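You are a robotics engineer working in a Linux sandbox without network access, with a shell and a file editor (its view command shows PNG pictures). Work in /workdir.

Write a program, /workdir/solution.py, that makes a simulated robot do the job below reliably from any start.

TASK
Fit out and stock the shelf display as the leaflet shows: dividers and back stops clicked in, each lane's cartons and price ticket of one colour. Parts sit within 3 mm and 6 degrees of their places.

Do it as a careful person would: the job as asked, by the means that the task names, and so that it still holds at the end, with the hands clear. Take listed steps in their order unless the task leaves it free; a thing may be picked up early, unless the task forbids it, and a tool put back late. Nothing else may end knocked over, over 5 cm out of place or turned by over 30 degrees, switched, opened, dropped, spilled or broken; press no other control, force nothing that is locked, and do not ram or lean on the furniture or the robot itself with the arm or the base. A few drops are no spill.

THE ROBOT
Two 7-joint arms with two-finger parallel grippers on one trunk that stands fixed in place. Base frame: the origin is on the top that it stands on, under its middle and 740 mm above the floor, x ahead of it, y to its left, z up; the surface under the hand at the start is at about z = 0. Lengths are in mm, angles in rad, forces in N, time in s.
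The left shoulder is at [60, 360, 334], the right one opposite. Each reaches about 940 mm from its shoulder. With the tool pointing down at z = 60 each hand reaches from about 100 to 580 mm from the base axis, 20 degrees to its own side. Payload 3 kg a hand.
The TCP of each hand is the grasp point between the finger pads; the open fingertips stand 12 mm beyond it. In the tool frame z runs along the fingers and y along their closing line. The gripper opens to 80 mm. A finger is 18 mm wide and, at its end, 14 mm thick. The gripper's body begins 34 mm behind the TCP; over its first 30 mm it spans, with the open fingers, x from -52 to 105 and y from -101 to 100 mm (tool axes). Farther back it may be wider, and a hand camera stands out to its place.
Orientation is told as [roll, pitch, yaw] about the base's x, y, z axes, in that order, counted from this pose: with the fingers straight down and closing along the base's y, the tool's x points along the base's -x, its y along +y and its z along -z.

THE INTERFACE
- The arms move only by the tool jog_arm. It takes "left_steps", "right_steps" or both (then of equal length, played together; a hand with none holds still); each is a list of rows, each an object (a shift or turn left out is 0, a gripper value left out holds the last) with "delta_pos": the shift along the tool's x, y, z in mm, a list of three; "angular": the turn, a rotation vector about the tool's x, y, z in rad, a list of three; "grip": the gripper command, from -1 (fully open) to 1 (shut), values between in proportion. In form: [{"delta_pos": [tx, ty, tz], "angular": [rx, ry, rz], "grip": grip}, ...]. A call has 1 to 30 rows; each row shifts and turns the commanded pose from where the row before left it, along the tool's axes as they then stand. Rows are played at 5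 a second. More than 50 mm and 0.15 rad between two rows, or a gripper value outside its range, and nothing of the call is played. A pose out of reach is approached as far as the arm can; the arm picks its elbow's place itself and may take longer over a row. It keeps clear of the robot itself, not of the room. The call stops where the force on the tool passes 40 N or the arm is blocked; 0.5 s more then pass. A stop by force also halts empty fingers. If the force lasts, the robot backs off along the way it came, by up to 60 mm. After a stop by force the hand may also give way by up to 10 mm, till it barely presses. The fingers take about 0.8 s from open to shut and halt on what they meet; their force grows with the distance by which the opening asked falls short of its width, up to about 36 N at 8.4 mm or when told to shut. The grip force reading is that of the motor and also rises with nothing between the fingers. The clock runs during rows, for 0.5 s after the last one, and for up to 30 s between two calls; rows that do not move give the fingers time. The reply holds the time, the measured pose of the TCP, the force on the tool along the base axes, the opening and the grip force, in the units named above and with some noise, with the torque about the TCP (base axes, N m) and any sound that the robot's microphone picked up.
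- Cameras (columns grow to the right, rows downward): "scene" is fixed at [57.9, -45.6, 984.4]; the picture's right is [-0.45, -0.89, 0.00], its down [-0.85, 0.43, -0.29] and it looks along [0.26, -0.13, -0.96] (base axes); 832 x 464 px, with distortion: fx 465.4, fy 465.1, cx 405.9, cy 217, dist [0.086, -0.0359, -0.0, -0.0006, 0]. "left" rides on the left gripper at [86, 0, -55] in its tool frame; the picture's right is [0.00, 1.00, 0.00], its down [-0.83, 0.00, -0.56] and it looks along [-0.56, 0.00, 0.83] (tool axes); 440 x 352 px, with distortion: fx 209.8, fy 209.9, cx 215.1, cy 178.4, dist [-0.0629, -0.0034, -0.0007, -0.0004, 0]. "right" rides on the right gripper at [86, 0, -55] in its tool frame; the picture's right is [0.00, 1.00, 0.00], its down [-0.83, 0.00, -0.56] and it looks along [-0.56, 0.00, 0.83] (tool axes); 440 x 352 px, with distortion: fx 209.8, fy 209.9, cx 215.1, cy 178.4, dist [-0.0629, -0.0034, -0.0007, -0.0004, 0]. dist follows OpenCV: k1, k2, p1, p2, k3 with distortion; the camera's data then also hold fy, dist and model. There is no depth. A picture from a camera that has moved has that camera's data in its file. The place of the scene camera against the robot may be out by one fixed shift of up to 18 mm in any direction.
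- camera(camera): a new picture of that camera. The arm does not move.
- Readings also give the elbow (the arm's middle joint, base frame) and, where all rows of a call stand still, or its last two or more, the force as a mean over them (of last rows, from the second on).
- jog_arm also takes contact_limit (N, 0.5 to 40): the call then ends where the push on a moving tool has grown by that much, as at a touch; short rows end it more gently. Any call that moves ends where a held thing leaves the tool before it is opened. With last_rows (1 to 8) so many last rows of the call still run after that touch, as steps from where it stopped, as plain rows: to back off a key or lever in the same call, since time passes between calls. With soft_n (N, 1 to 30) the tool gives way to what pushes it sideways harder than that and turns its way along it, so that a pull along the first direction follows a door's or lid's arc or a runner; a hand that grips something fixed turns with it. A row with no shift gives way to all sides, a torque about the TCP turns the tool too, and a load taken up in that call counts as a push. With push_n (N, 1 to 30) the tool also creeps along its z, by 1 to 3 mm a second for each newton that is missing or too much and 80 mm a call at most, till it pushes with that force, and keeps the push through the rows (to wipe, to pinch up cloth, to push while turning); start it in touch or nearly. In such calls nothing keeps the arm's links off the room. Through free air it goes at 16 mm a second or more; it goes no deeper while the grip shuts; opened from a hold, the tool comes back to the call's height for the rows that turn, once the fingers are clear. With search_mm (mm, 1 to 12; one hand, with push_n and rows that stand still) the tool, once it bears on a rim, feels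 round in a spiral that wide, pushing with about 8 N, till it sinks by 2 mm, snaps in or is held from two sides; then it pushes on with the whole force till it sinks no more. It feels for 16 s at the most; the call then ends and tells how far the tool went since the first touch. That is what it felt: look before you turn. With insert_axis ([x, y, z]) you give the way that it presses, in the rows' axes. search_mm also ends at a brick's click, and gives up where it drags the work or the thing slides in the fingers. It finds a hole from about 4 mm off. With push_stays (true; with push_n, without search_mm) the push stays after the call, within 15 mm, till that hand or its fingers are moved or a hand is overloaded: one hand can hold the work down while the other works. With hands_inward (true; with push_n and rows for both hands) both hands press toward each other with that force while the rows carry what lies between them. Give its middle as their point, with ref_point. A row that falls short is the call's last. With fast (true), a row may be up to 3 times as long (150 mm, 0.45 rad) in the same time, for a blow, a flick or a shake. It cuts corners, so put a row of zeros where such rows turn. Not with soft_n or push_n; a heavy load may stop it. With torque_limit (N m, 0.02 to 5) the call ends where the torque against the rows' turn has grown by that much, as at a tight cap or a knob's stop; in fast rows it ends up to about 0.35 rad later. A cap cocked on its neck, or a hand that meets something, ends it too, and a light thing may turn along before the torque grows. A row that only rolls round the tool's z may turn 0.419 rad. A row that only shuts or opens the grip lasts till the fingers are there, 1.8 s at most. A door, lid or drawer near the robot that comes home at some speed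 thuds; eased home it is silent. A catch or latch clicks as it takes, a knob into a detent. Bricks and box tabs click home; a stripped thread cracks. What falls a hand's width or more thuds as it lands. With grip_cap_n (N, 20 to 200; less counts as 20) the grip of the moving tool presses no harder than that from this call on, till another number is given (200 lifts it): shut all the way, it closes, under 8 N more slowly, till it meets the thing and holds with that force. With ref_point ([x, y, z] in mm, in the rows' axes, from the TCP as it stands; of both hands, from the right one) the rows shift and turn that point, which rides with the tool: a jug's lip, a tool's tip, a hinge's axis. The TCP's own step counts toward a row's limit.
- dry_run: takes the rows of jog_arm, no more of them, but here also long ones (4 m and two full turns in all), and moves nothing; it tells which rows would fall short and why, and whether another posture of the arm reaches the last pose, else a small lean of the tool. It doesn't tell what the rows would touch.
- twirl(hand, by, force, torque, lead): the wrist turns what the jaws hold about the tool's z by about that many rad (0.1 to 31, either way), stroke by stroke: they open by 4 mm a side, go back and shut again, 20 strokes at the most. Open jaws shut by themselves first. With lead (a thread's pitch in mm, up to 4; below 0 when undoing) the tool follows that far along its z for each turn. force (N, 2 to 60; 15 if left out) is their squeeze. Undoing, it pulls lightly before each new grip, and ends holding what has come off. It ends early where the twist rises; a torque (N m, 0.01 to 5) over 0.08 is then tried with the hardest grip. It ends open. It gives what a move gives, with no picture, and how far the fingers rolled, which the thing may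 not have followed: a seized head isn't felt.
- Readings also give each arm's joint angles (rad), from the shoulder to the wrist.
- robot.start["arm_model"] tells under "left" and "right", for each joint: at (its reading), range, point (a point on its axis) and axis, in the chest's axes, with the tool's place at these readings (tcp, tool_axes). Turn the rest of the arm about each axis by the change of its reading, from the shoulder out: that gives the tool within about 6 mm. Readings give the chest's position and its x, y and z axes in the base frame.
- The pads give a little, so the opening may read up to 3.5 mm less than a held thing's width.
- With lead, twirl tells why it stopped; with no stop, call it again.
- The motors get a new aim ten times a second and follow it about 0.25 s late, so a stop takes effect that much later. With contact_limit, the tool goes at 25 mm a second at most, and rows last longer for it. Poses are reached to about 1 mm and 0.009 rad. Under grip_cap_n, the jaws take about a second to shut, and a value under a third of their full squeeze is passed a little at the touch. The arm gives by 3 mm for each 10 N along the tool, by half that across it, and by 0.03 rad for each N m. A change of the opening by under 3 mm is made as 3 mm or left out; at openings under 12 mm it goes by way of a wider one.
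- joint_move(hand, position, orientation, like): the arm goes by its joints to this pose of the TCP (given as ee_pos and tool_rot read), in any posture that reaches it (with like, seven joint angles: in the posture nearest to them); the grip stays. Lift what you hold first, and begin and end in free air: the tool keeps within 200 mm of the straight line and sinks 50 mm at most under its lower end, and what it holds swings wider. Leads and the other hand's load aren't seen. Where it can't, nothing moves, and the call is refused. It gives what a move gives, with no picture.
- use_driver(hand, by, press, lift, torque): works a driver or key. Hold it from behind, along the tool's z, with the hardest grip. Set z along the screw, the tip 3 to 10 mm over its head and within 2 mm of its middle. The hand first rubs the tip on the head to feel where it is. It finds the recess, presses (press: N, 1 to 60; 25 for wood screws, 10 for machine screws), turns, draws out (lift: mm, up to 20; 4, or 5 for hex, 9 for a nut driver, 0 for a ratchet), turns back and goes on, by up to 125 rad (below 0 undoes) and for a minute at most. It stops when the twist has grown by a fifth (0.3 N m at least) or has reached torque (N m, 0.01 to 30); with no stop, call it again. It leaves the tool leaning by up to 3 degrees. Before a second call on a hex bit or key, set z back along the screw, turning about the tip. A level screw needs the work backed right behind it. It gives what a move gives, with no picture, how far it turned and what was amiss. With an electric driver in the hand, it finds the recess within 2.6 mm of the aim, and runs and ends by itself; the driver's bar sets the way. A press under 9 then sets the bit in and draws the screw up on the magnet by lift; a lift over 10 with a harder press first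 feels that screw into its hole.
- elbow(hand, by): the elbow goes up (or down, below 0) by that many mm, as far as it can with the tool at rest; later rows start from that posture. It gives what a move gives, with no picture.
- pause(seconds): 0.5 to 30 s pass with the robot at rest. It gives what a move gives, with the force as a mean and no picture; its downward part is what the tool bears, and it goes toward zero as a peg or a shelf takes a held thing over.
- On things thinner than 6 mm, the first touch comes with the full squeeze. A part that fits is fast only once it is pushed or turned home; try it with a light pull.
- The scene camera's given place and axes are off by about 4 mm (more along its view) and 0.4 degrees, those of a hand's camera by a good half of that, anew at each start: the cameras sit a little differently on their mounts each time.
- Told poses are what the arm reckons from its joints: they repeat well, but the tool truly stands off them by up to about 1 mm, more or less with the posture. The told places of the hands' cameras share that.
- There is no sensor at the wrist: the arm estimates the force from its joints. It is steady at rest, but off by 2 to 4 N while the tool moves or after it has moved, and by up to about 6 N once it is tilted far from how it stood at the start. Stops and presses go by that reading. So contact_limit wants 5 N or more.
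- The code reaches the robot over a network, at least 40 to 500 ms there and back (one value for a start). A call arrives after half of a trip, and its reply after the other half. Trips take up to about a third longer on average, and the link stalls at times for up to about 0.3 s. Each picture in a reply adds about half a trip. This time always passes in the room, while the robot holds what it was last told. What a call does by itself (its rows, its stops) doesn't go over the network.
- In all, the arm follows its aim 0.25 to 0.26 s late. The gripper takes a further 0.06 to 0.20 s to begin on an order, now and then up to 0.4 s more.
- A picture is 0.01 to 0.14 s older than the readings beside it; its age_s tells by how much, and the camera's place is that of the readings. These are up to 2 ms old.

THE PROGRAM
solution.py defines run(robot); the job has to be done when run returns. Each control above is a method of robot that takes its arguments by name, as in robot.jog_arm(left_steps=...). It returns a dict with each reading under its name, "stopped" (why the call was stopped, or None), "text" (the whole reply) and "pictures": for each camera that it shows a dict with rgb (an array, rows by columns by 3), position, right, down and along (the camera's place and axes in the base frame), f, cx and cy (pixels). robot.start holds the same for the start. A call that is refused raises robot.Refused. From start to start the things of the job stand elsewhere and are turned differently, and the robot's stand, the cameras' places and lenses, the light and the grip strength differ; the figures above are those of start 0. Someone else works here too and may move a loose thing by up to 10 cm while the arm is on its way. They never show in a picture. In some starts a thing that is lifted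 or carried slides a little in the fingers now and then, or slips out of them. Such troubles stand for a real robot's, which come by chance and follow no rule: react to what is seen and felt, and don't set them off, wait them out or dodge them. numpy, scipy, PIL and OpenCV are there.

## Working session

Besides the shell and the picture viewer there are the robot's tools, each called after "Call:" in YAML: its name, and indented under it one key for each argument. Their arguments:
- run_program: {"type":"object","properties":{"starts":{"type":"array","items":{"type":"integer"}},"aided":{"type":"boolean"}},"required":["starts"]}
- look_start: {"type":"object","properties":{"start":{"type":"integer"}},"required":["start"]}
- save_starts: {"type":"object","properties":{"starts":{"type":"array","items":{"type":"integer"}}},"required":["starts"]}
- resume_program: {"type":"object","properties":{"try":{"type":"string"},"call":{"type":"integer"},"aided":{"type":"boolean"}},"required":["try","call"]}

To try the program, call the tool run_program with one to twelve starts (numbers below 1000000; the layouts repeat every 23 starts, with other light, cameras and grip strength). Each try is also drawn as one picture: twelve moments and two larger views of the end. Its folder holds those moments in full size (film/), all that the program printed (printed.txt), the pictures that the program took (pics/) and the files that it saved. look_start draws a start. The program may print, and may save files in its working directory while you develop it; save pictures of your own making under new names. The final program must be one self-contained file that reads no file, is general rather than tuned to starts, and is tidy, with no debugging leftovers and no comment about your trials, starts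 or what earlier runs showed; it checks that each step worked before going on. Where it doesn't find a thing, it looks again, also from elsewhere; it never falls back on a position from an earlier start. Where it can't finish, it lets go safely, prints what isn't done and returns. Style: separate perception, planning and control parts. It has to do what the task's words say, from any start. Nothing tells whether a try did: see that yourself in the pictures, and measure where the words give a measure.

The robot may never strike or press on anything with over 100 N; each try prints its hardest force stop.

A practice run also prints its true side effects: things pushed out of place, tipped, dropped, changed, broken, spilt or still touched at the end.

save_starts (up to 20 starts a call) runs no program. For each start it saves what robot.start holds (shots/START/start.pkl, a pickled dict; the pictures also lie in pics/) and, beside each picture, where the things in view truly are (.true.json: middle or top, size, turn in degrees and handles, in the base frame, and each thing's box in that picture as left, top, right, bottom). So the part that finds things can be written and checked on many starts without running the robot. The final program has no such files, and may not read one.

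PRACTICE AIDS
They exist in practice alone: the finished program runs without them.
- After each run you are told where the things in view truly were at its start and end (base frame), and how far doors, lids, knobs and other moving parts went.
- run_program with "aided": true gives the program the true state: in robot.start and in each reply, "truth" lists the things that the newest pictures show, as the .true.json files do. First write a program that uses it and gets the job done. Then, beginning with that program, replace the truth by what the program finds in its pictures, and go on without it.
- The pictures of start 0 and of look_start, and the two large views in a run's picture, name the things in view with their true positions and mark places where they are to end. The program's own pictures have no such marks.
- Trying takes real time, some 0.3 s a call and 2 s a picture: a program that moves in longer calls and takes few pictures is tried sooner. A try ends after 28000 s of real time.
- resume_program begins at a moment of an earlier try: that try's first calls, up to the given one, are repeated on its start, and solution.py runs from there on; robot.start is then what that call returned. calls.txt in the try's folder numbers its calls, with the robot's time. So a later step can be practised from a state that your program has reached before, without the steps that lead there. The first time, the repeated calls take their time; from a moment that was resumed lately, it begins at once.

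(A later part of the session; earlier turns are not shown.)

```bash
cd /workdir; sed -n '/def jog/,$p' src/h_rig.py | head -80; cat > /tmp/ed.py <<'EOF'
exec(open('dev/sub.py').read())
sub('f_motion.py','''    """Camera poses that show a point clear of the fingers, those nearest to the heading first."""
    for turn in (0, 0.35, -0.35, 0.7, -0.7):
        for tilt in (0.55, 0.35, 0.8):
            back = rot_z(heading + turn) @ rot_y(-tilt + 0.1) @ Z
            yield camera_pose(point + distance * back, heading + turn, tilt)
''','''    """Camera poses that show a point clear of the fingers, those that face it along the heading first."""
    for stretch, swing in ((1, 0), (1.15, 0.8), (1.15, -0.8), (1.45, 0)):
        for turn, tilt in itertools.product((0, 0.35, -0.35, 0.7, -0.7), (0.55, 0.35, 0.8)):
            back = rot_z(heading + turn) @ rot_y(-tilt + 0.1) @ Z
            yield camera_pose(point + stretch * distance * back, heading + turn + swing, tilt)
''')
EOF
python3 /tmp/ed.py; cat > /tmp/a.py <<'EOF'
exec(open('/workdir/dev/load.py').read())
for n in ('0_680','1_982','3_805','4_890','4_919','13_2155'):
    W,V,p,odd,T=case('28_'+n); d=pickle.load(open(f'/workdir/dev/cases/28_{n}.pkl','rb')); M=d['state']['mount']
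    sp=[Space(h,W.room(TALLEST_PART)+W.things(fine=False),PARKED) for h in nearest_hands(p[1])]; out=[]; t0=time.time()
    for dist,hs in((290,(0,2.1,-2.1)),(230,(1.05,np.pi,-1.05))):
      for h in hs:
        r=None
        for k,(c,s) in enumerate(itertools.product(cameras_round(np.array([*p[:2],30.]),dist,h),sp)):
            j,cost=s.rated_postures([c@inverse(M[s.hand])],margin=15)
            if len(j) and cost[0]<4: r=k//2; break
        out.append(r)
    print(n,p[:2],out,'%.0fs'%(time.time()-t0))
EOF
OMP_NUM_THREADS=1 python3 /tmp/a.py
```

```text
    def jog(self, hand, *tools, step=10.0, rest=0, **limits):
        """Moves the tool along straight lines by `step` mm a row, and tells whether it got there."""
        chain = spaced([self.aim[hand], *tools], step)
        chain += chain[-1:] * rest
        for first in range(0, len(chain) - 1, 30):
            some = chain[first:first + 31]
            self.reply = self._call("jog_arm", **{hand + "_steps": rows_along(some)}, **limits)
            here, stopped = self.tool(hand), self.reply["stopped"] or ""
            lag = 0 if stopped or "push_n" in limits else apart(here, some[-1])[0]
            self.is_cramped = ("robot's body" in stopped or lag > 8 and "contact_limit" in limits
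                               or lag > 2 and any("out of reach" in key for key in self.reply))
            if "row's line" in stopped:
                self.aim[hand] = min(spaced(some, 0.2), key=lambda tool: apart(tool, here)[0])
            else:
                self.aim[hand] = here if stopped or self.is_cramped or "push_n" in limits else some[-1]
            if stopped or self.is_cramped:
                return False
        return True

    def press(self, hand, force, search):
        """Pushes straight down, feeling round for a hole if asked to; tells whether one was found."""
        feeling = {"search_mm": 3} if search else {}
        self.jog(hand, rest=10, push_n=force, insert_axis=(-self.aim[hand][2, :3]).tolist(), **feeling)
        return "held from two sides" in (self.reply["stopped"] or "")

    def corrected(self, hand, tool):
        """What to aim at to reach a tool pose, given by how much the arm now lags behind its aim."""
        aim, here = self.aim[hand], self.tool(hand)
        return pose(tool[:3, 3] + aim[:3, 3] - here[:3, 3], aim[:3, :3] @ here[:3, :3].T @ tool[:3, :3])

    def set_fingers(self, hand, opening, **limits):
        command = float(np.clip(1 - 2 * opening / FULL_OPENING, -1, 1))
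        self.reply = self._call("jog_arm", **{hand + "_steps": [{"grip": command}]}, **limits)


def rows_along(tools):
    changes = [inverse(a) @ b for a, b in zip(tools, tools[1:])]
    return [{"delta_pos": change[:3, 3].tolist(), "angular": rotvec_of(change[:3, :3]).tolist()} for change in changes]
0_680 [ 215. -403.] [40, 2, 2, 34, 17, 15] 0s
1_982 [ 180. -428.] [46, 5, 8, 41, 5, 21] 0s
3_805 [ 291. -538.] [16, None, 0, None, 26, 2] 0s
4_890 [ 141. -521.] [26, 2, 16, 20, 16, 40] 0s
4_919 [ 136. -511.] [26, 2, 16, 20, 17, None] 0s
13_2155 [ 206. -343.] [46, 3, 2, 31, 2, 4] 0s
```

```bash
cd /workdir && wc -l src/*.py && cat src/l_job.py
```

```text
   213 src/a_geometry.py
   144 src/b_robot.py
   324 src/c_edges.py
   210 src/d_models.py
   291 src/e_finding.py
   199 src/e_workplace.py
   218 src/e_zwatch.py
   153 src/f_motion.py
   236 src/g_grasps.py
   239 src/g_routes.py
   179 src/g_tasks.py
   105 src/h_rig.py
   138 src/i_arms.py
   286 src/k_handler.py
   125 src/l_job.py
  3060 total


# =============================================================================
# THE JOB
# =============================================================================

MOST_SETBACKS = 10  # for each of the leaflet's steps
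MOST_DRAGS = 6
SWEEPS = np.linspace((950, 1080), (190, 310), 4).T  # where the cameras go, counted from the wall on the right


class Job:
    def __init__(self, robot):
        self.rig, self.place = Rig(robot), Workplace()
        self.arms, self.watch = Arms(self.rig, self.place), Watch(self.place)
        self.handler = Handler(self.arms, self.watch)
        self.first_views = [self.rig.view(hand, robot.start["pictures"][hand]) for hand in HANDS]
        self.drags = 0

    def run(self):
        self.survey()
        if self.place.missing():
            print(f"Nothing is done, as this was not found: {', '.join(self.place.missing())}.")
        else:
            self.assemble()

    def survey(self):
        """Finds the kit, from more places if need be, and calibrates the cameras on it."""
        rig, place, views = self.rig, self.place, self.first_views
        self._calibrate(views, {view.hand: rough_mount(view, rig.told_mount[view.hand]) for view in views}, [])
        place.note_walls(views)
        for hand in HANDS:
            self.arms.rise(hand, TALLEST + 50)
        for columns in SWEEPS:
            views += self.arms.sweep(place.right + columns)
            place.note_walls(views)
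            place.read_survey(views)
            if place.marks():
                self._calibrate(views, rig.mount, place.marks())
                place.read_survey(views)
            if not place.missing() and not place.lost:
                break

    def _calibrate(self, views, mounts, marks):
        self.rig.mount = calibrate(views, mounts, marks, self.place.things() if marks else Boxes())
        for view in views:
            view.mount_at(self.rig.mount[view.hand])

    def assemble(self):
        """Goes through the leaflet's steps, looks the display over, and makes good what is amiss."""
        for _ in range(2):
            for step in STEPS:
                self.fill(step)
            self.attempt(self.look_again, self.place.base[:3, 3])
            if not self.place.open_seats(SEATS):
                break
        if self.arms.hold:
            self.attempt(self.handler.let_go)
        for hand in HANDS:
            self.attempt(self.arms.park, hand)
        for seat in self.place.open_seats(SEATS):
            print(f"Not done: the {seat.kind.name} at {seat.pose[:2, 3]} on the base.")

    def fill(self, step):
        """Fills the seats of one step."""
        place, setbacks, may_drag, may_search = self.place, 0, True, True
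        for _ in range(6 * len(step) + MOST_SETBACKS):
            seats = place.open_seats(step)
            if self.arms.hold:
                way = way_to_leave(place, self.arms.hold) if self.arms.hold.tries < 10 else None
                done = self.attempt(self.handler.leave, *way) if way else self.attempt(self.handler.let_go)
            elif not seats or setbacks >= MOST_SETBACKS:
                return
            else:
                early = early_drag(place) if may_drag and self.drags < MOST_DRAGS else None
                carry = early or next_carry(place, seats) or freeing_drag(place, seats) or rescue(place, seats)
                if carry:
                    done = self.attempt(self.handler.drag if carry.slide else self.handler.carry, carry)
                elif may_search:
                    done = self.attempt(self.search, seats)
                else:
                    return
                self.drags += bool(early)
                may_drag, may_search = bool(early) or not done, bool(carry)
            setbacks += not done

    def attempt(self, action, *arguments):
        """Tries an action; after a setback the hands draw back and the cameras look again."""
        try:
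            action(*arguments)
            return True
        except Setback as setback:
            print(setback)
            point = setback.point
        for _ in range(3):
            try:
                self.arms.check_hold()
                self.handler.withdraw()
                if point is not None:
                    self.look_again(point)
                break
            except Setback as setback:
                print(setback)
                point = point if setback.point is None else setback.point
        return False

    def look_again(self, point):
        """Looks at a spot from three sides, and over the whole bench if a part is missing there."""
        views = self.arms.look_round(point, 290, (0.0, 2.1, -2.1))
        self.watch.update(views, point)
        if self.place.lost:
            self.watch.update(views + self.arms.sweep(self.place.right + SWEEPS[0]), point)

    def search(self, seats):
        """With no way to go on, looks from nearer and from other sides at the parts needed, and on the boards."""
        place = self.place
        needed = dict.fromkeys(place.lost + [part for seat in seats for part in place.candidates(seat)])
        points = [part.middle() for part in needed] + [where[:3, 3] for where in place.boards.values()]
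        for k, point in enumerate(points):
            if place.lost or k < len(needed):
                self.watch.update(self.arms.look_round(point, 230, (1.05, np.pi, -1.05)), point)


def run(robot):
    Job(robot).run()
```

```bash
cd /workdir && cat src/k_handler.py
```

```text
# =============================================================================
# CONTROL: taking, passing on and leaving parts
# =============================================================================

TOUCH = 8.0  # N
GENTLE_GRIP, FULL_GRIP = 20, 200
OVERSHOOT = 2.0  # of a finger that opens from a hold
LONGEST_SLIDE = 24.0  # by which a part may sit higher in the fingers than it seems to


class Handler:
    """Handles the parts, looking before each step and checking after it."""

    def __init__(self, arms, watch):
        self.arms, self.watch, self.rig, self.place = arms, watch, arms.rig, arms.place
        self.way_down = {}
        self.alarms = 0

    def carry(self, carry):
        part, take = carry.source.part, carry.take
        self._grip(carry.source, take, functools.partial(self._locate, part))
        held = inverse(self.rig.tool(take.hand)) @ part.pose
        if self.rig.opening(take.hand) < take.grasp.width + 2.5:
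            held = squared(held, take.grasp)
        self.arms.take_hold(Hold(part, take.hand, held, take.grasp, carry.target))
        self.place.parts.remove(part)
        part.moves += 1
        self._lift()
        if carry.handover:
            self._pass_on(carry.handover, carry.leave)
        self.leave(carry.target, carry.leave)

    def drag(self, carry):
        """Slides a board over the bench."""
        def locate(views, doubt):
            return self._locate_board(board, views[-1], doubt) @ carry.source.on_board

        hand, board = carry.take.hand, carry.source.board
        self._grip(carry.source, carry.take, locate)
        grip = inverse(carry.slide[0]) @ self.rig.aim[hand]
        self.rig.jog(hand, *[where @ grip for where in carry.slide[1:]], step=3)
        self.rig.jog(hand, self.rig.corrected(hand, carry.slide[-1] @ grip), step=2)
        self.rig.jog(hand, rest=3, soft_n=3)
        self.place.move(board, self.rig.tool(hand) @ inverse(grip))
        self.rig.set_fingers(hand, carry.leave.opening)
        self.way_down[hand] = carry.leave.tools
        self.withdraw()
        self._locate_board(board, self.arms.look(hand), 8.0)

    def leave(self, station, access):
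        """Puts the held part down, or into its socket or clip."""
        hold, hand = self.arms.hold, access.hand
        hold.tries += 1
        self._arrive(access)
        where = self._look_to_leave(station, 6.0)
        if np.any(np.array(apart(where @ inverse(hold.pose), access.tools[-1])) > (3.0, 0.04)):
            raise Setback(f"the {hold.part.name} needs another way down")
        tools = moved_along(access.tools, where @ inverse(hold.pose))
        upper, lower = cut_at_hover(tools, hand_boxes(hold.grasp.span) + hold.boxes(), self.place.things(), 6.5)
        self._come_down(hand, upper, station)
        where = self._look_to_leave(station, 2.5)
        tools = moved_along(upper[-1:] + lower, where @ inverse(hold.pose))
        if not self._insert(tools, station):
            self._check_reach(hand, station)
            hold.misses += 1
            hold.part.mishaps[hand, hold.grasp] += 1
            raise Setback(f"the {hold.part.name} did not go home")
        opening = max(access.opening, self.rig.opening(hand) + 3.3)
        if hold.part.kind is CARTON:
            self._rise_clear(hand, opening)
        self.rig.set_fingers(hand, opening)
        self.arms.hold = None
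        self.place.note(hold.part, shifted(where, (station.where[2, 3] - where[2, 3]) * Z), station.seat)
        self.withdraw(upper[-1][2, 3])
        self._check_left(hold.part, self.arms.look(hand))
        self.withdraw()
        self.alarms = 0

    def let_go(self):
        """Lowers the held part till it touches something, and lets go of it."""
        hold, start = self.arms.hold, self.rig.aim[self.arms.hold.hand]
        self.way_down[hold.hand] = [start]
        self.rig.jog(hold.hand, shifted(start, -self.arms.load().corners()[..., 2].min() * Z), step=5, contact_limit=TOUCH)
        self.rig.set_fingers(hold.hand, hold.grasp.span + 2 * TAKING_PLAY)
        self.arms.drop_hold("had to be let go")

    def withdraw(self, height=np.inf):
        """Takes each hand back up the way it came, at first straight up; it stays below `height` if that is given."""
        for hand, tools in list(self.way_down.items()):
            here = self.rig.aim[hand]
            above = [tool for tool in tools[::-1] if here[2, 3] + 2 < tool[2, 3] <= height + 0.1]
            if above:
                first = shifted(here, min(above[0][2, 3] - here[2, 3], 25) * Z)
                self.rig.jog(hand, first, step=5, contact_limit=25)
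                self.rig.jog(hand, *above)
            if height == np.inf:
                del self.way_down[hand]

    def _arrive(self, access):
        hand = access.hand
        self.arms.park(other_hand(hand))
        effort = np.linalg.norm((access.joints - self.rig.joints(hand)) * JOINT_SWEEP, axis=1) / 4000
        self.arms.go(hand, access.joints[np.argmin(access.costs + effort)])

    def _check_reach(self, hand, station):
        if self.rig.is_cramped:
            self.place.out_of_reach.append((hand, station.where[:3, 3]))
            raise Setback(f"the {hand} arm is too cramped to get down with the {station.part.name}")

    def _rise_clear(self, hand, opening):
        """The fingers overshoot as they open, so between two cartons they first rise just clear of their tops."""
        cartons = Boxes.joined(part.boxes() for part in self.place.parts if part.kind is CARTON)
        fingers = finger_boxes(opening + 2 * OVERSHOOT)
        tools = [shifted(self.rig.aim[hand], rise * Z) for rise in range(13)]
        clear = next((tool for tool in tools if fingers.at(tool).gap(cartons) > 2.4), tools[0])
        if clear is not tools[0]:
            self.rig.jog(hand, clear, step=3)

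    def _come_down(self, hand, tools, station):
        self.way_down[hand] = tools
        if not self.rig.jog(hand, *tools[1:], step=5, contact_limit=1.5 * TOUCH):
            self._check_reach(hand, station)
            raise Setback(f"the {hand} hand was stopped on its way down", self.rig.tool(hand)[:3, 3])

    def _lower(self, hand, tools):
        """Follows the poses in short stages that make up for the arm's lag; tells whether nothing was touched."""
        return all(self.rig.jog(hand, self.rig.corrected(hand, tool), step=4, contact_limit=TOUCH)
                   for tool in spaced(tools, 14))

    def _locate(self, part, views, doubt):
        """A part's pose by all these pictures, if the newest still shows it there."""
        if self.watch.locate(part, views[-1:], doubt).is_below(0.28):
            raise Setback(f"the {part.name} is not seen where it was", part.middle())
        part.pose = self.watch.locate(part, views, doubt).pose
        return part.pose

    def _locate_board(self, board, view, doubt):
        where = self.watch.locate_board(board, [view], doubt)
        if where is None:
            raise Setback(f"the {board.name} is not seen where it was", self.place.boards[board][:3, 3])
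        return where

    def _check_surroundings(self, view, where):
        """Asks for a new look if something near the work has moved, but not over and over for the same step."""
        spots = self.watch.surprises(view, where[:3, 3]) if self.alarms < 2 else []
        if spots:
            self.alarms += 1
            raise Setback("something has moved", spots[0])

    def _grip(self, station, access, locate):
        """Goes down to a thing, locating it on the way, and shuts the fingers on it."""
        def look_for_goal(doubt, leeway):
            views.append(self.arms.look(hand))
            tool = locate(views, doubt) @ access.grasp.tool
            self._check_surroundings(views[-1], station.where)
            if np.any(np.array(apart(tool, access.tools[-1])) > leeway):
                raise Setback(f"the {part.name} needs another grasp")
            return tool

        hand, part, views = access.hand, station.part, []
        self.rig.set_fingers(hand, access.opening, grip_cap_n=GENTLE_GRIP if part.kind in (CARTON, TICKET) else FULL_GRIP)
        part.mishaps[hand, access.grasp] += 1
        self._arrive(access)
        goal = look_for_goal(5.0, (4.0, 0.08))
        upper, lower = cut_at_hover(moved_along(access.tools, goal), hand_boxes(access.opening), self.place.things(), 8.5)
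        self._come_down(hand, upper, station)
        goal = look_for_goal(3.0, (6.0, 0.12))
        self._lower(hand, moved_along(upper[-1:] + lower, goal))
        reached = apart(self.rig.tool(hand), goal)[0] < 3.5
        if reached:
            self.rig.set_fingers(hand, 0)
        else:
            self._check_reach(hand, station)
        if not (reached and self.arms.is_gripping(hand, access.grasp)):
            self.rig.set_fingers(hand, access.opening)
            raise Setback(f"the fingers missed the {part.name}", part.middle())
        part.mishaps[hand, access.grasp] -= 1

    def _lift(self):
        hold = self.arms.hold
        free = self.rig.jog(hold.hand, shifted(self.rig.aim[hold.hand], 12 * Z), step=3, contact_limit=2 * TOUCH)
        self.arms.check_hold()
        if not free:
            self.rig.set_fingers(hold.hand, hold.grasp.span + 2 * TAKING_PLAY)
            self.arms.hold = None
            self.place.note(hold.part, hold.part.pose)
            hold.part.mishaps[hold.hand, hold.grasp] += 1
            raise Setback(f"the {hold.part.name} does not come free", hold.part.middle())
        self.withdraw()
        self.arms.check_hold()

    def _pass_on(self, handover, access):
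        hold, grasp = self.arms.hold, access.grasp
        giver, taker = hold.hand, access.hand
        self.arms.go(giver, handover.giver)
        self.arms.check_hold()
        hold.pose = self.watch.locate_held(hold.part, hold.pose, self.rig.look(giver), 0.18)
        if handover_room(hold.true_grasp(), grasp) < 3:
            raise Setback(f"the {hold.part.name} cannot be passed on as it is held")
        self.rig.set_fingers(taker, grasp.width + 14, grip_cap_n=GENTLE_GRIP)
        self.arms.go(taker, handover.taker)
        stand_off = self.rig.aim[taker]
        where = self.rig.tool(giver) @ hold.pose
        for back in (STAND_OFF, 28):
            self.rig.jog(taker, backed(where @ grasp.tool, back), step=4, contact_limit=TOUCH)
            giving = hand_boxes(hold.grasp.width).at(self.rig.tool(giver))
            where = self.watch.locate_offered(hold.part, where, self.rig.look(taker), giving)
        reached = self._lower(taker, [backed(where @ grasp.tool, back) for back in (28, 0)])
        if reached:
            self.rig.set_fingers(taker, 0, grip_cap_n=GENTLE_GRIP if hold.part.kind in (CARTON, TICKET) else FULL_GRIP)
        if not (reached and self.arms.is_gripping(taker, grasp)):
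            self.rig.set_fingers(taker, grasp.width + 14)
            self.rig.jog(taker, stand_off, step=5)
            hold.part.mishaps[giver, hold.grasp] += 1
            raise Setback(f"the {taker} hand missed the {hold.part.name}")
        self.rig.set_fingers(giver, hold.grasp.width + 14)
        held = squared(inverse(self.rig.tool(taker)) @ where, grasp)
        self.arms.take_hold(Hold(hold.part, taker, held, grasp, hold.target))
        self.rig.jog(giver, backed(self.rig.aim[giver], STAND_OFF), step=5, contact_limit=2 * TOUCH)
        self.arms.check_hold()

    def _look_to_leave(self, station, doubt):
        """Where a picture shows the held part's place; how the part is held is measured anew."""
        hold = self.arms.hold
        self.arms.check_hold()
        view = self.rig.look(hold.hand)
        hold.pose = self.watch.locate_held(hold.part, hold.pose, view, 0.08 if hold.misses else 0.18)
        view = view.without(self.arms.load().grown(1.0))
        where = self._locate_board(station.board, view, doubt) @ station.on_board if station.board else station.where
        self._check_surroundings(view, where)
        return where

    def _insert(self, tools, station):
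        """Lowers the held part along the tool poses till it bears, and presses it home; tells whether it got there."""
        hold, goal, rim, snaps = self.arms.hold, tools[-1], station.rim, self.rig.snaps
        hand, clicks = hold.hand, bool(station.seat) and hold.part.kind.clicks

        def height():
            return self.rig.tool(hand)[2, 3] - goal[2, 3]

        over = [shifted(goal, (rim + lift) * Z) for lift in (4.5, 1.5)]
        if self._lower(hand, [tool for tool in tools if tool[2, 3] > over[0][2, 3]] + over):
            self.rig.jog(hand, self.rig.corrected(hand, shifted(goal, -LONGEST_SLIDE * Z)), step=2, contact_limit=TOUCH)
        is_in = not hold.has_slid() and abs(height()) < rim - 2.5
        for force in (10, 18, 28) if clicks else (8, 10) if rim else ():
            if self.rig.snaps > snaps if clicks else is_in and height() < 1.3:
                break
            if height() < rim + 8:
                is_in |= self.rig.press(hand, force, search=not is_in)
                is_in |= (clicks or not hold.has_slid()) and abs(height()) < rim - 2.5
        self.arms.check_hold()
        if clicks:
            return self.rig.snaps > snaps or is_in and abs(height()) < 0.7
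        return is_in if rim else height() < 3.5

    def _check_left(self, part, view):
        """Makes sure that a part has stayed where it was put."""
        found = self.watch.review(part, [view])
        if found.is_below(0.22) or found.is_above(0.4) and has_strayed(part.kind, part.pose, found.pose, True):
            raise Setback(f"the {part.name} is not seen to stand as it was put", part.middle())


def squared(held, grasp):
    """A part's pose in the tool's frame once the pads have turned it square and centred it."""
    k = np.abs(held[1, :3]).argmax()
    sine = np.cross(held[:3, k] * np.sign(held[1, k]), Y)
    held = pose(turn=rot_of(unit(sine) * np.arcsin(np.linalg.norm(sine)))) @ held
    return shifted(held, -apply(held, grasp.tool[:3, 3])[1] * Y)


def moved_along(tools, goal):
    """The tool poses, all shifted and turned on the spot as the last one is to reach the goal."""
    shift, turn = goal[:3, 3] - tools[-1][:3, 3], goal[:3, :3] @ tools[-1][:3, :3].T
    return [pose(tool[:3, 3] + shift, turn @ tool[:3, :3]) for tool in tools]


def cut_at_hover(tools, body, things, room):
    """A way down in two parts, cut where the body first comes within `room` of the things."""
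    for k, ends in enumerate(zip(tools, tools[1:]), 1):
        chain = spaced(ends, 3)
        for hover, tool in zip(chain, chain[1:]):
            if body.at(tool).gap(things) < room:
                return tools[:k] + [hover], tools[k:]
    return tools, tools[-1:]
```

```bash
cd /workdir && cat src/i_arms.py src/h_rig.py
```

```text
# =============================================================================
# CONTROL: moving through free space and looking round
# =============================================================================

SURVEY_HEIGHT = 410.0
LONGEST_HOP = 520.0


class NoWay(Setback):
    pass


class Arms:
    """Moves one arm at a time round what is known of the workplace."""

    def __init__(self, rig, place):
        self.rig, self.place = rig, place
        self.hold = self.felt_at = None
        self.rng = np.random.default_rng(0)

    def load(self):
        """The boxes of the part that a hand holds."""
        return self.hold.boxes().at(self.rig.tool(self.hold.hand)) if self.hold else Boxes()

    def is_gripping(self, hand, grasp):
        return max(grasp.width - 4.0, 1.0) < self.rig.opening(hand) < grasp.span + 2.5

    def take_hold(self, hold):
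        self.hold, self.felt_at = hold, self.rig.tool(hold.hand) @ hold.pose

    def check_hold(self):
        """Notes where the held part has got to, or that it has slipped out."""
        hold = self.hold
        if hold and not self.is_gripping(hold.hand, hold.grasp):
            self.drop_hold("slipped out of the fingers")
        if hold:
            self.take_hold(hold)

    def drop_hold(self, why):
        """The held part counts as lost, halfway along its way since it was last felt."""
        hold, self.hold = self.hold, None
        hold.part.pose = between(self.felt_at, self.rig.tool(hold.hand) @ hold.pose, 0.5)
        self.place.lose(hold.part)
        raise Setback(f"the {hold.part.name} {why}", hold.part.middle())

    def look(self, hand):
        """A picture in which a held part is blanked out."""
        return self.rig.look(hand).without(self.load().grown(1.0))

    def space(self, hand, height=TALLEST_PART, other=None):
        """The room for an arm that is to stay above a height."""
        obstacles, load = self.place.room(height) + self.place.things(fine=False), None
        if self.hold and self.hold.hand == hand:
            load = spheres_round(self.hold.boxes())
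        elif other is None:
            obstacles += self.load()
        return Space(hand, obstacles, self.rig.joints(other_hand(hand)) if other is None else other, load)

    def go(self, hand, joints):
        """Goes to a posture, keeping above the parts as far as the way's two ends allow."""
        space, ends = self.space(hand), np.array([self.rig.joints(hand), joints])
        lowest = (sphere_places(hand, ends, space.load)[..., 2] - space.radius)[:, space.link >= 2].min()
        way = self.space(hand, np.clip(lowest - 15, 0, TALLEST_PART)).way(*ends, self.rng)
        if way is None:
            raise NoWay(f"the {hand} arm finds no free way")
        for goal in way:
            start = self.rig.joints(hand)
            count = int(np.ceil(np.linalg.norm((goal - start) * JOINT_SWEEP) / LONGEST_HOP))
            for k in range(count):
                self._hop(hand, start + (goal - start) * (k + 1) / count)
                self.check_hold()

    def _hop(self, hand, joints, halvings=2):
        """One move by the joints; if that is refused, shorter ones, and in the end rows of the tool."""
        start = self.rig.joints(hand)
        if self.rig.hop(hand, joints):
            return
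        if halvings:
            self._hop(hand, (start + joints) / 2, halvings - 1)
            self._hop(hand, joints, halvings - 1)
            return
        self.rig.jog(hand, *[tool_pose(hand, q) for q in np.linspace(start, joints, 5)[1:]], step=15)
        if np.linalg.norm((self.rig.joints(hand) - joints) * JOINT_SWEEP) > 150:
            raise NoWay(f"the {hand} arm does not reach a posture")

    def rise(self, hand, height):
        """Draws the hand straight up, as far as that is within easy reach."""
        tool, joints = self.rig.aim[hand], self.rig.joints(hand)
        for _ in range(int(np.ceil((height - tool[2, 3]) / 20))):
            joints, reached = follow(hand, joints, shifted(tool, 20 * Z))
            if not reached or limit_margin(joints) < 0.03:
                break
            tool = shifted(tool, 20 * Z)
        if tool is not self.rig.aim[hand]:
            self.rig.jog(hand, tool, step=20)

    def park(self, hand):
        if np.abs(self.rig.joints(hand) - PARKED).max() > 0.15:
            self.rise(hand, TALLEST_PART + 50)
            self.go(hand, PARKED)

    def look_from(self, hands, cameras):
        """A picture from the first of the camera poses that one of the hands can take, or None."""
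        spaces = [self.space(hand, other=PARKED) for hand in hands]
        for camera, space in itertools.product(cameras, spaces):
            hand = space.hand
            joints, cost = space.rated_postures([camera @ inverse(self.rig.mount[hand])], margin=15)
            if len(joints) and cost[0] < 4:
                with contextlib.suppress(NoWay):
                    self.park(other_hand(hand))
                    self.rise(hand, TALLEST_PART + 50)
                    effort = np.linalg.norm((joints - self.rig.joints(hand)) * JOINT_SWEEP, axis=1) / 1000
                    self.go(hand, joints[np.argmin(cost + effort)])
                    return self.look(hand)
        return None

    def look_round(self, point, distance, headings):
        """Pictures of a spot on the bench from several sides."""
        hands, point = nearest_hands(point[1]), np.array([*point[:2], 30.0])
        views = [self.look_from(hands, cameras_round(point, distance, heading)) for heading in headings]
        return [view for view in views if view]

    def sweep(self, columns):
        """Pictures of the bench from high up: along each column from the near side and from the far side."""
        views = []
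        for hand in HANDS:
            mine = [y for y in columns if nearest_hands(y)[0] == hand]
            for x, y, heading in [(250, y, 0.0) for y in mine] + [(540, y, np.pi) for y in mine[::-1]]:
                cameras = [camera_pose((x + shift, y, SURVEY_HEIGHT), heading + turn, 0.35)
                           for shift in (0, 50, -50) for turn in (0, 0.4, -0.4)]
                views.append(self.look_from([hand], cameras))
        return [view for view in views if view]


def nearest_hands(y):
    return HANDS if y > -60 else HANDS[::-1]


# =============================================================================
# CONTROL: the robot's calls
# =============================================================================

class Setback(Exception):
    """A step did not work out; the job goes on from what it knows, after a new look at `point` if that is given."""

    def __init__(self, what, point=None):
        super().__init__(what)
        self.point = point


class Rig:
    """The robot's controls in terms of poses, with its latest readings."""

    def __init__(self, robot):
        self.robot, self.reply = robot, robot.start
        self.aim = {hand: self.tool(hand) for hand in HANDS}
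        self.told_mount = {hand: inverse(self.tool(hand)) @ View(robot.start["pictures"][hand]).camera
                           for hand in HANDS}
        self.mount = dict(self.told_mount)
        self.snaps = 0
        self.is_cramped = False  # whether the last jog ended at the limits of the arm itself

    def _call(self, control, **arguments):
        reply = getattr(self.robot, control)(**arguments)
        self.snaps += sum(line.startswith("heard") and "snap" in line for line in reply.get("text", "").splitlines())
        return reply

    def joints(self, hand):
        return np.array(self.reply[hand + "_joint angles"], float)

    def tool(self, hand):
        turn = Rotation.from_euler("xyz", self.reply[hand + "_tool_rot"]).as_matrix() @ TOOL_DOWN
        return pose(self.reply[hand + "_ee_pos"], turn)

    def opening(self, hand):
        return float(self.reply[hand + "_finger_gap"])

    def force(self, hand):
        return np.array(self.reply[hand + "_force"], float)

    def view(self, hand, picture):
        view = View(picture, hand, self.opening(hand), {side: self.joints(side) for side in HANDS})
        view.tool = view.camera @ inverse(self.told_mount[hand])
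        view.mount_at(self.mount[hand])
        return view

    def look(self, hand):
        return self.view(hand, self._call("camera", camera=hand)["pictures"][hand])

    def hop(self, hand, joints):
        """A short move by the joints; tells whether the robot took it on."""
        tool = tool_pose(hand, joints)
        angles = Rotation.from_matrix(tool[:3, :3] @ TOOL_DOWN).as_euler("xyz")
        try:
            self.reply = self._call("joint_move", hand=hand, position=tool[:3, 3].tolist(),
                                    orientation=angles.tolist(), like=joints.tolist())
        except self.robot.Refused:
            return False
        self.aim[hand] = self.tool(hand) if self.reply["stopped"] else tool
        if self.reply["stopped"]:
            raise Setback(f"the {hand} arm was {self.reply['stopped']}", self.aim[hand][:3, 3])
        return True

    def jog(self, hand, *tools, step=10.0, rest=0, **limits):
        """Moves the tool along straight lines by `step` mm a row, and tells whether it got there."""
        chain = spaced([self.aim[hand], *tools], step)
        chain += chain[-1:] * rest
        for first in range(0, len(chain) - 1, 30):
            some = chain[first:first + 31]
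            self.reply = self._call("jog_arm", **{hand + "_steps": rows_along(some)}, **limits)
            here, stopped = self.tool(hand), self.reply["stopped"] or ""
            lag = 0 if stopped or "push_n" in limits else apart(here, some[-1])[0]
            self.is_cramped = ("robot's body" in stopped or lag > 8 and "contact_limit" in limits
                               or lag > 2 and any("out of reach" in key for key in self.reply))
            if "row's line" in stopped:
                self.aim[hand] = min(spaced(some, 0.2), key=lambda tool: apart(tool, here)[0])
            else:
                self.aim[hand] = here if stopped or self.is_cramped or "push_n" in limits else some[-1]
            if stopped or self.is_cramped:
                return False
        return True

    def press(self, hand, force, search):
        """Pushes straight down, feeling round for a hole if asked to; tells whether one was found."""
        feeling = {"search_mm": 3} if search else {}
        self.jog(hand, rest=10, push_n=force, insert_axis=(-self.aim[hand][2, :3]).tolist(), **feeling)
        return "held from two sides" in (self.reply["stopped"] or "")

    def corrected(self, hand, tool):
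        """What to aim at to reach a tool pose, given by how much the arm now lags behind its aim."""
        aim, here = self.aim[hand], self.tool(hand)
        return pose(tool[:3, 3] + aim[:3, 3] - here[:3, 3], aim[:3, :3] @ here[:3, :3].T @ tool[:3, :3])

    def set_fingers(self, hand, opening, **limits):
        command = float(np.clip(1 - 2 * opening / FULL_OPENING, -1, 1))
        self.reply = self._call("jog_arm", **{hand + "_steps": [{"grip": command}]}, **limits)


def rows_along(tools):
    changes = [inverse(a) @ b for a, b in zip(tools, tools[1:])]
    return [{"delta_pos": change[:3, 3].tolist(), "angular": rotvec_of(change[:3, :3]).tolist()} for change in changes]
```

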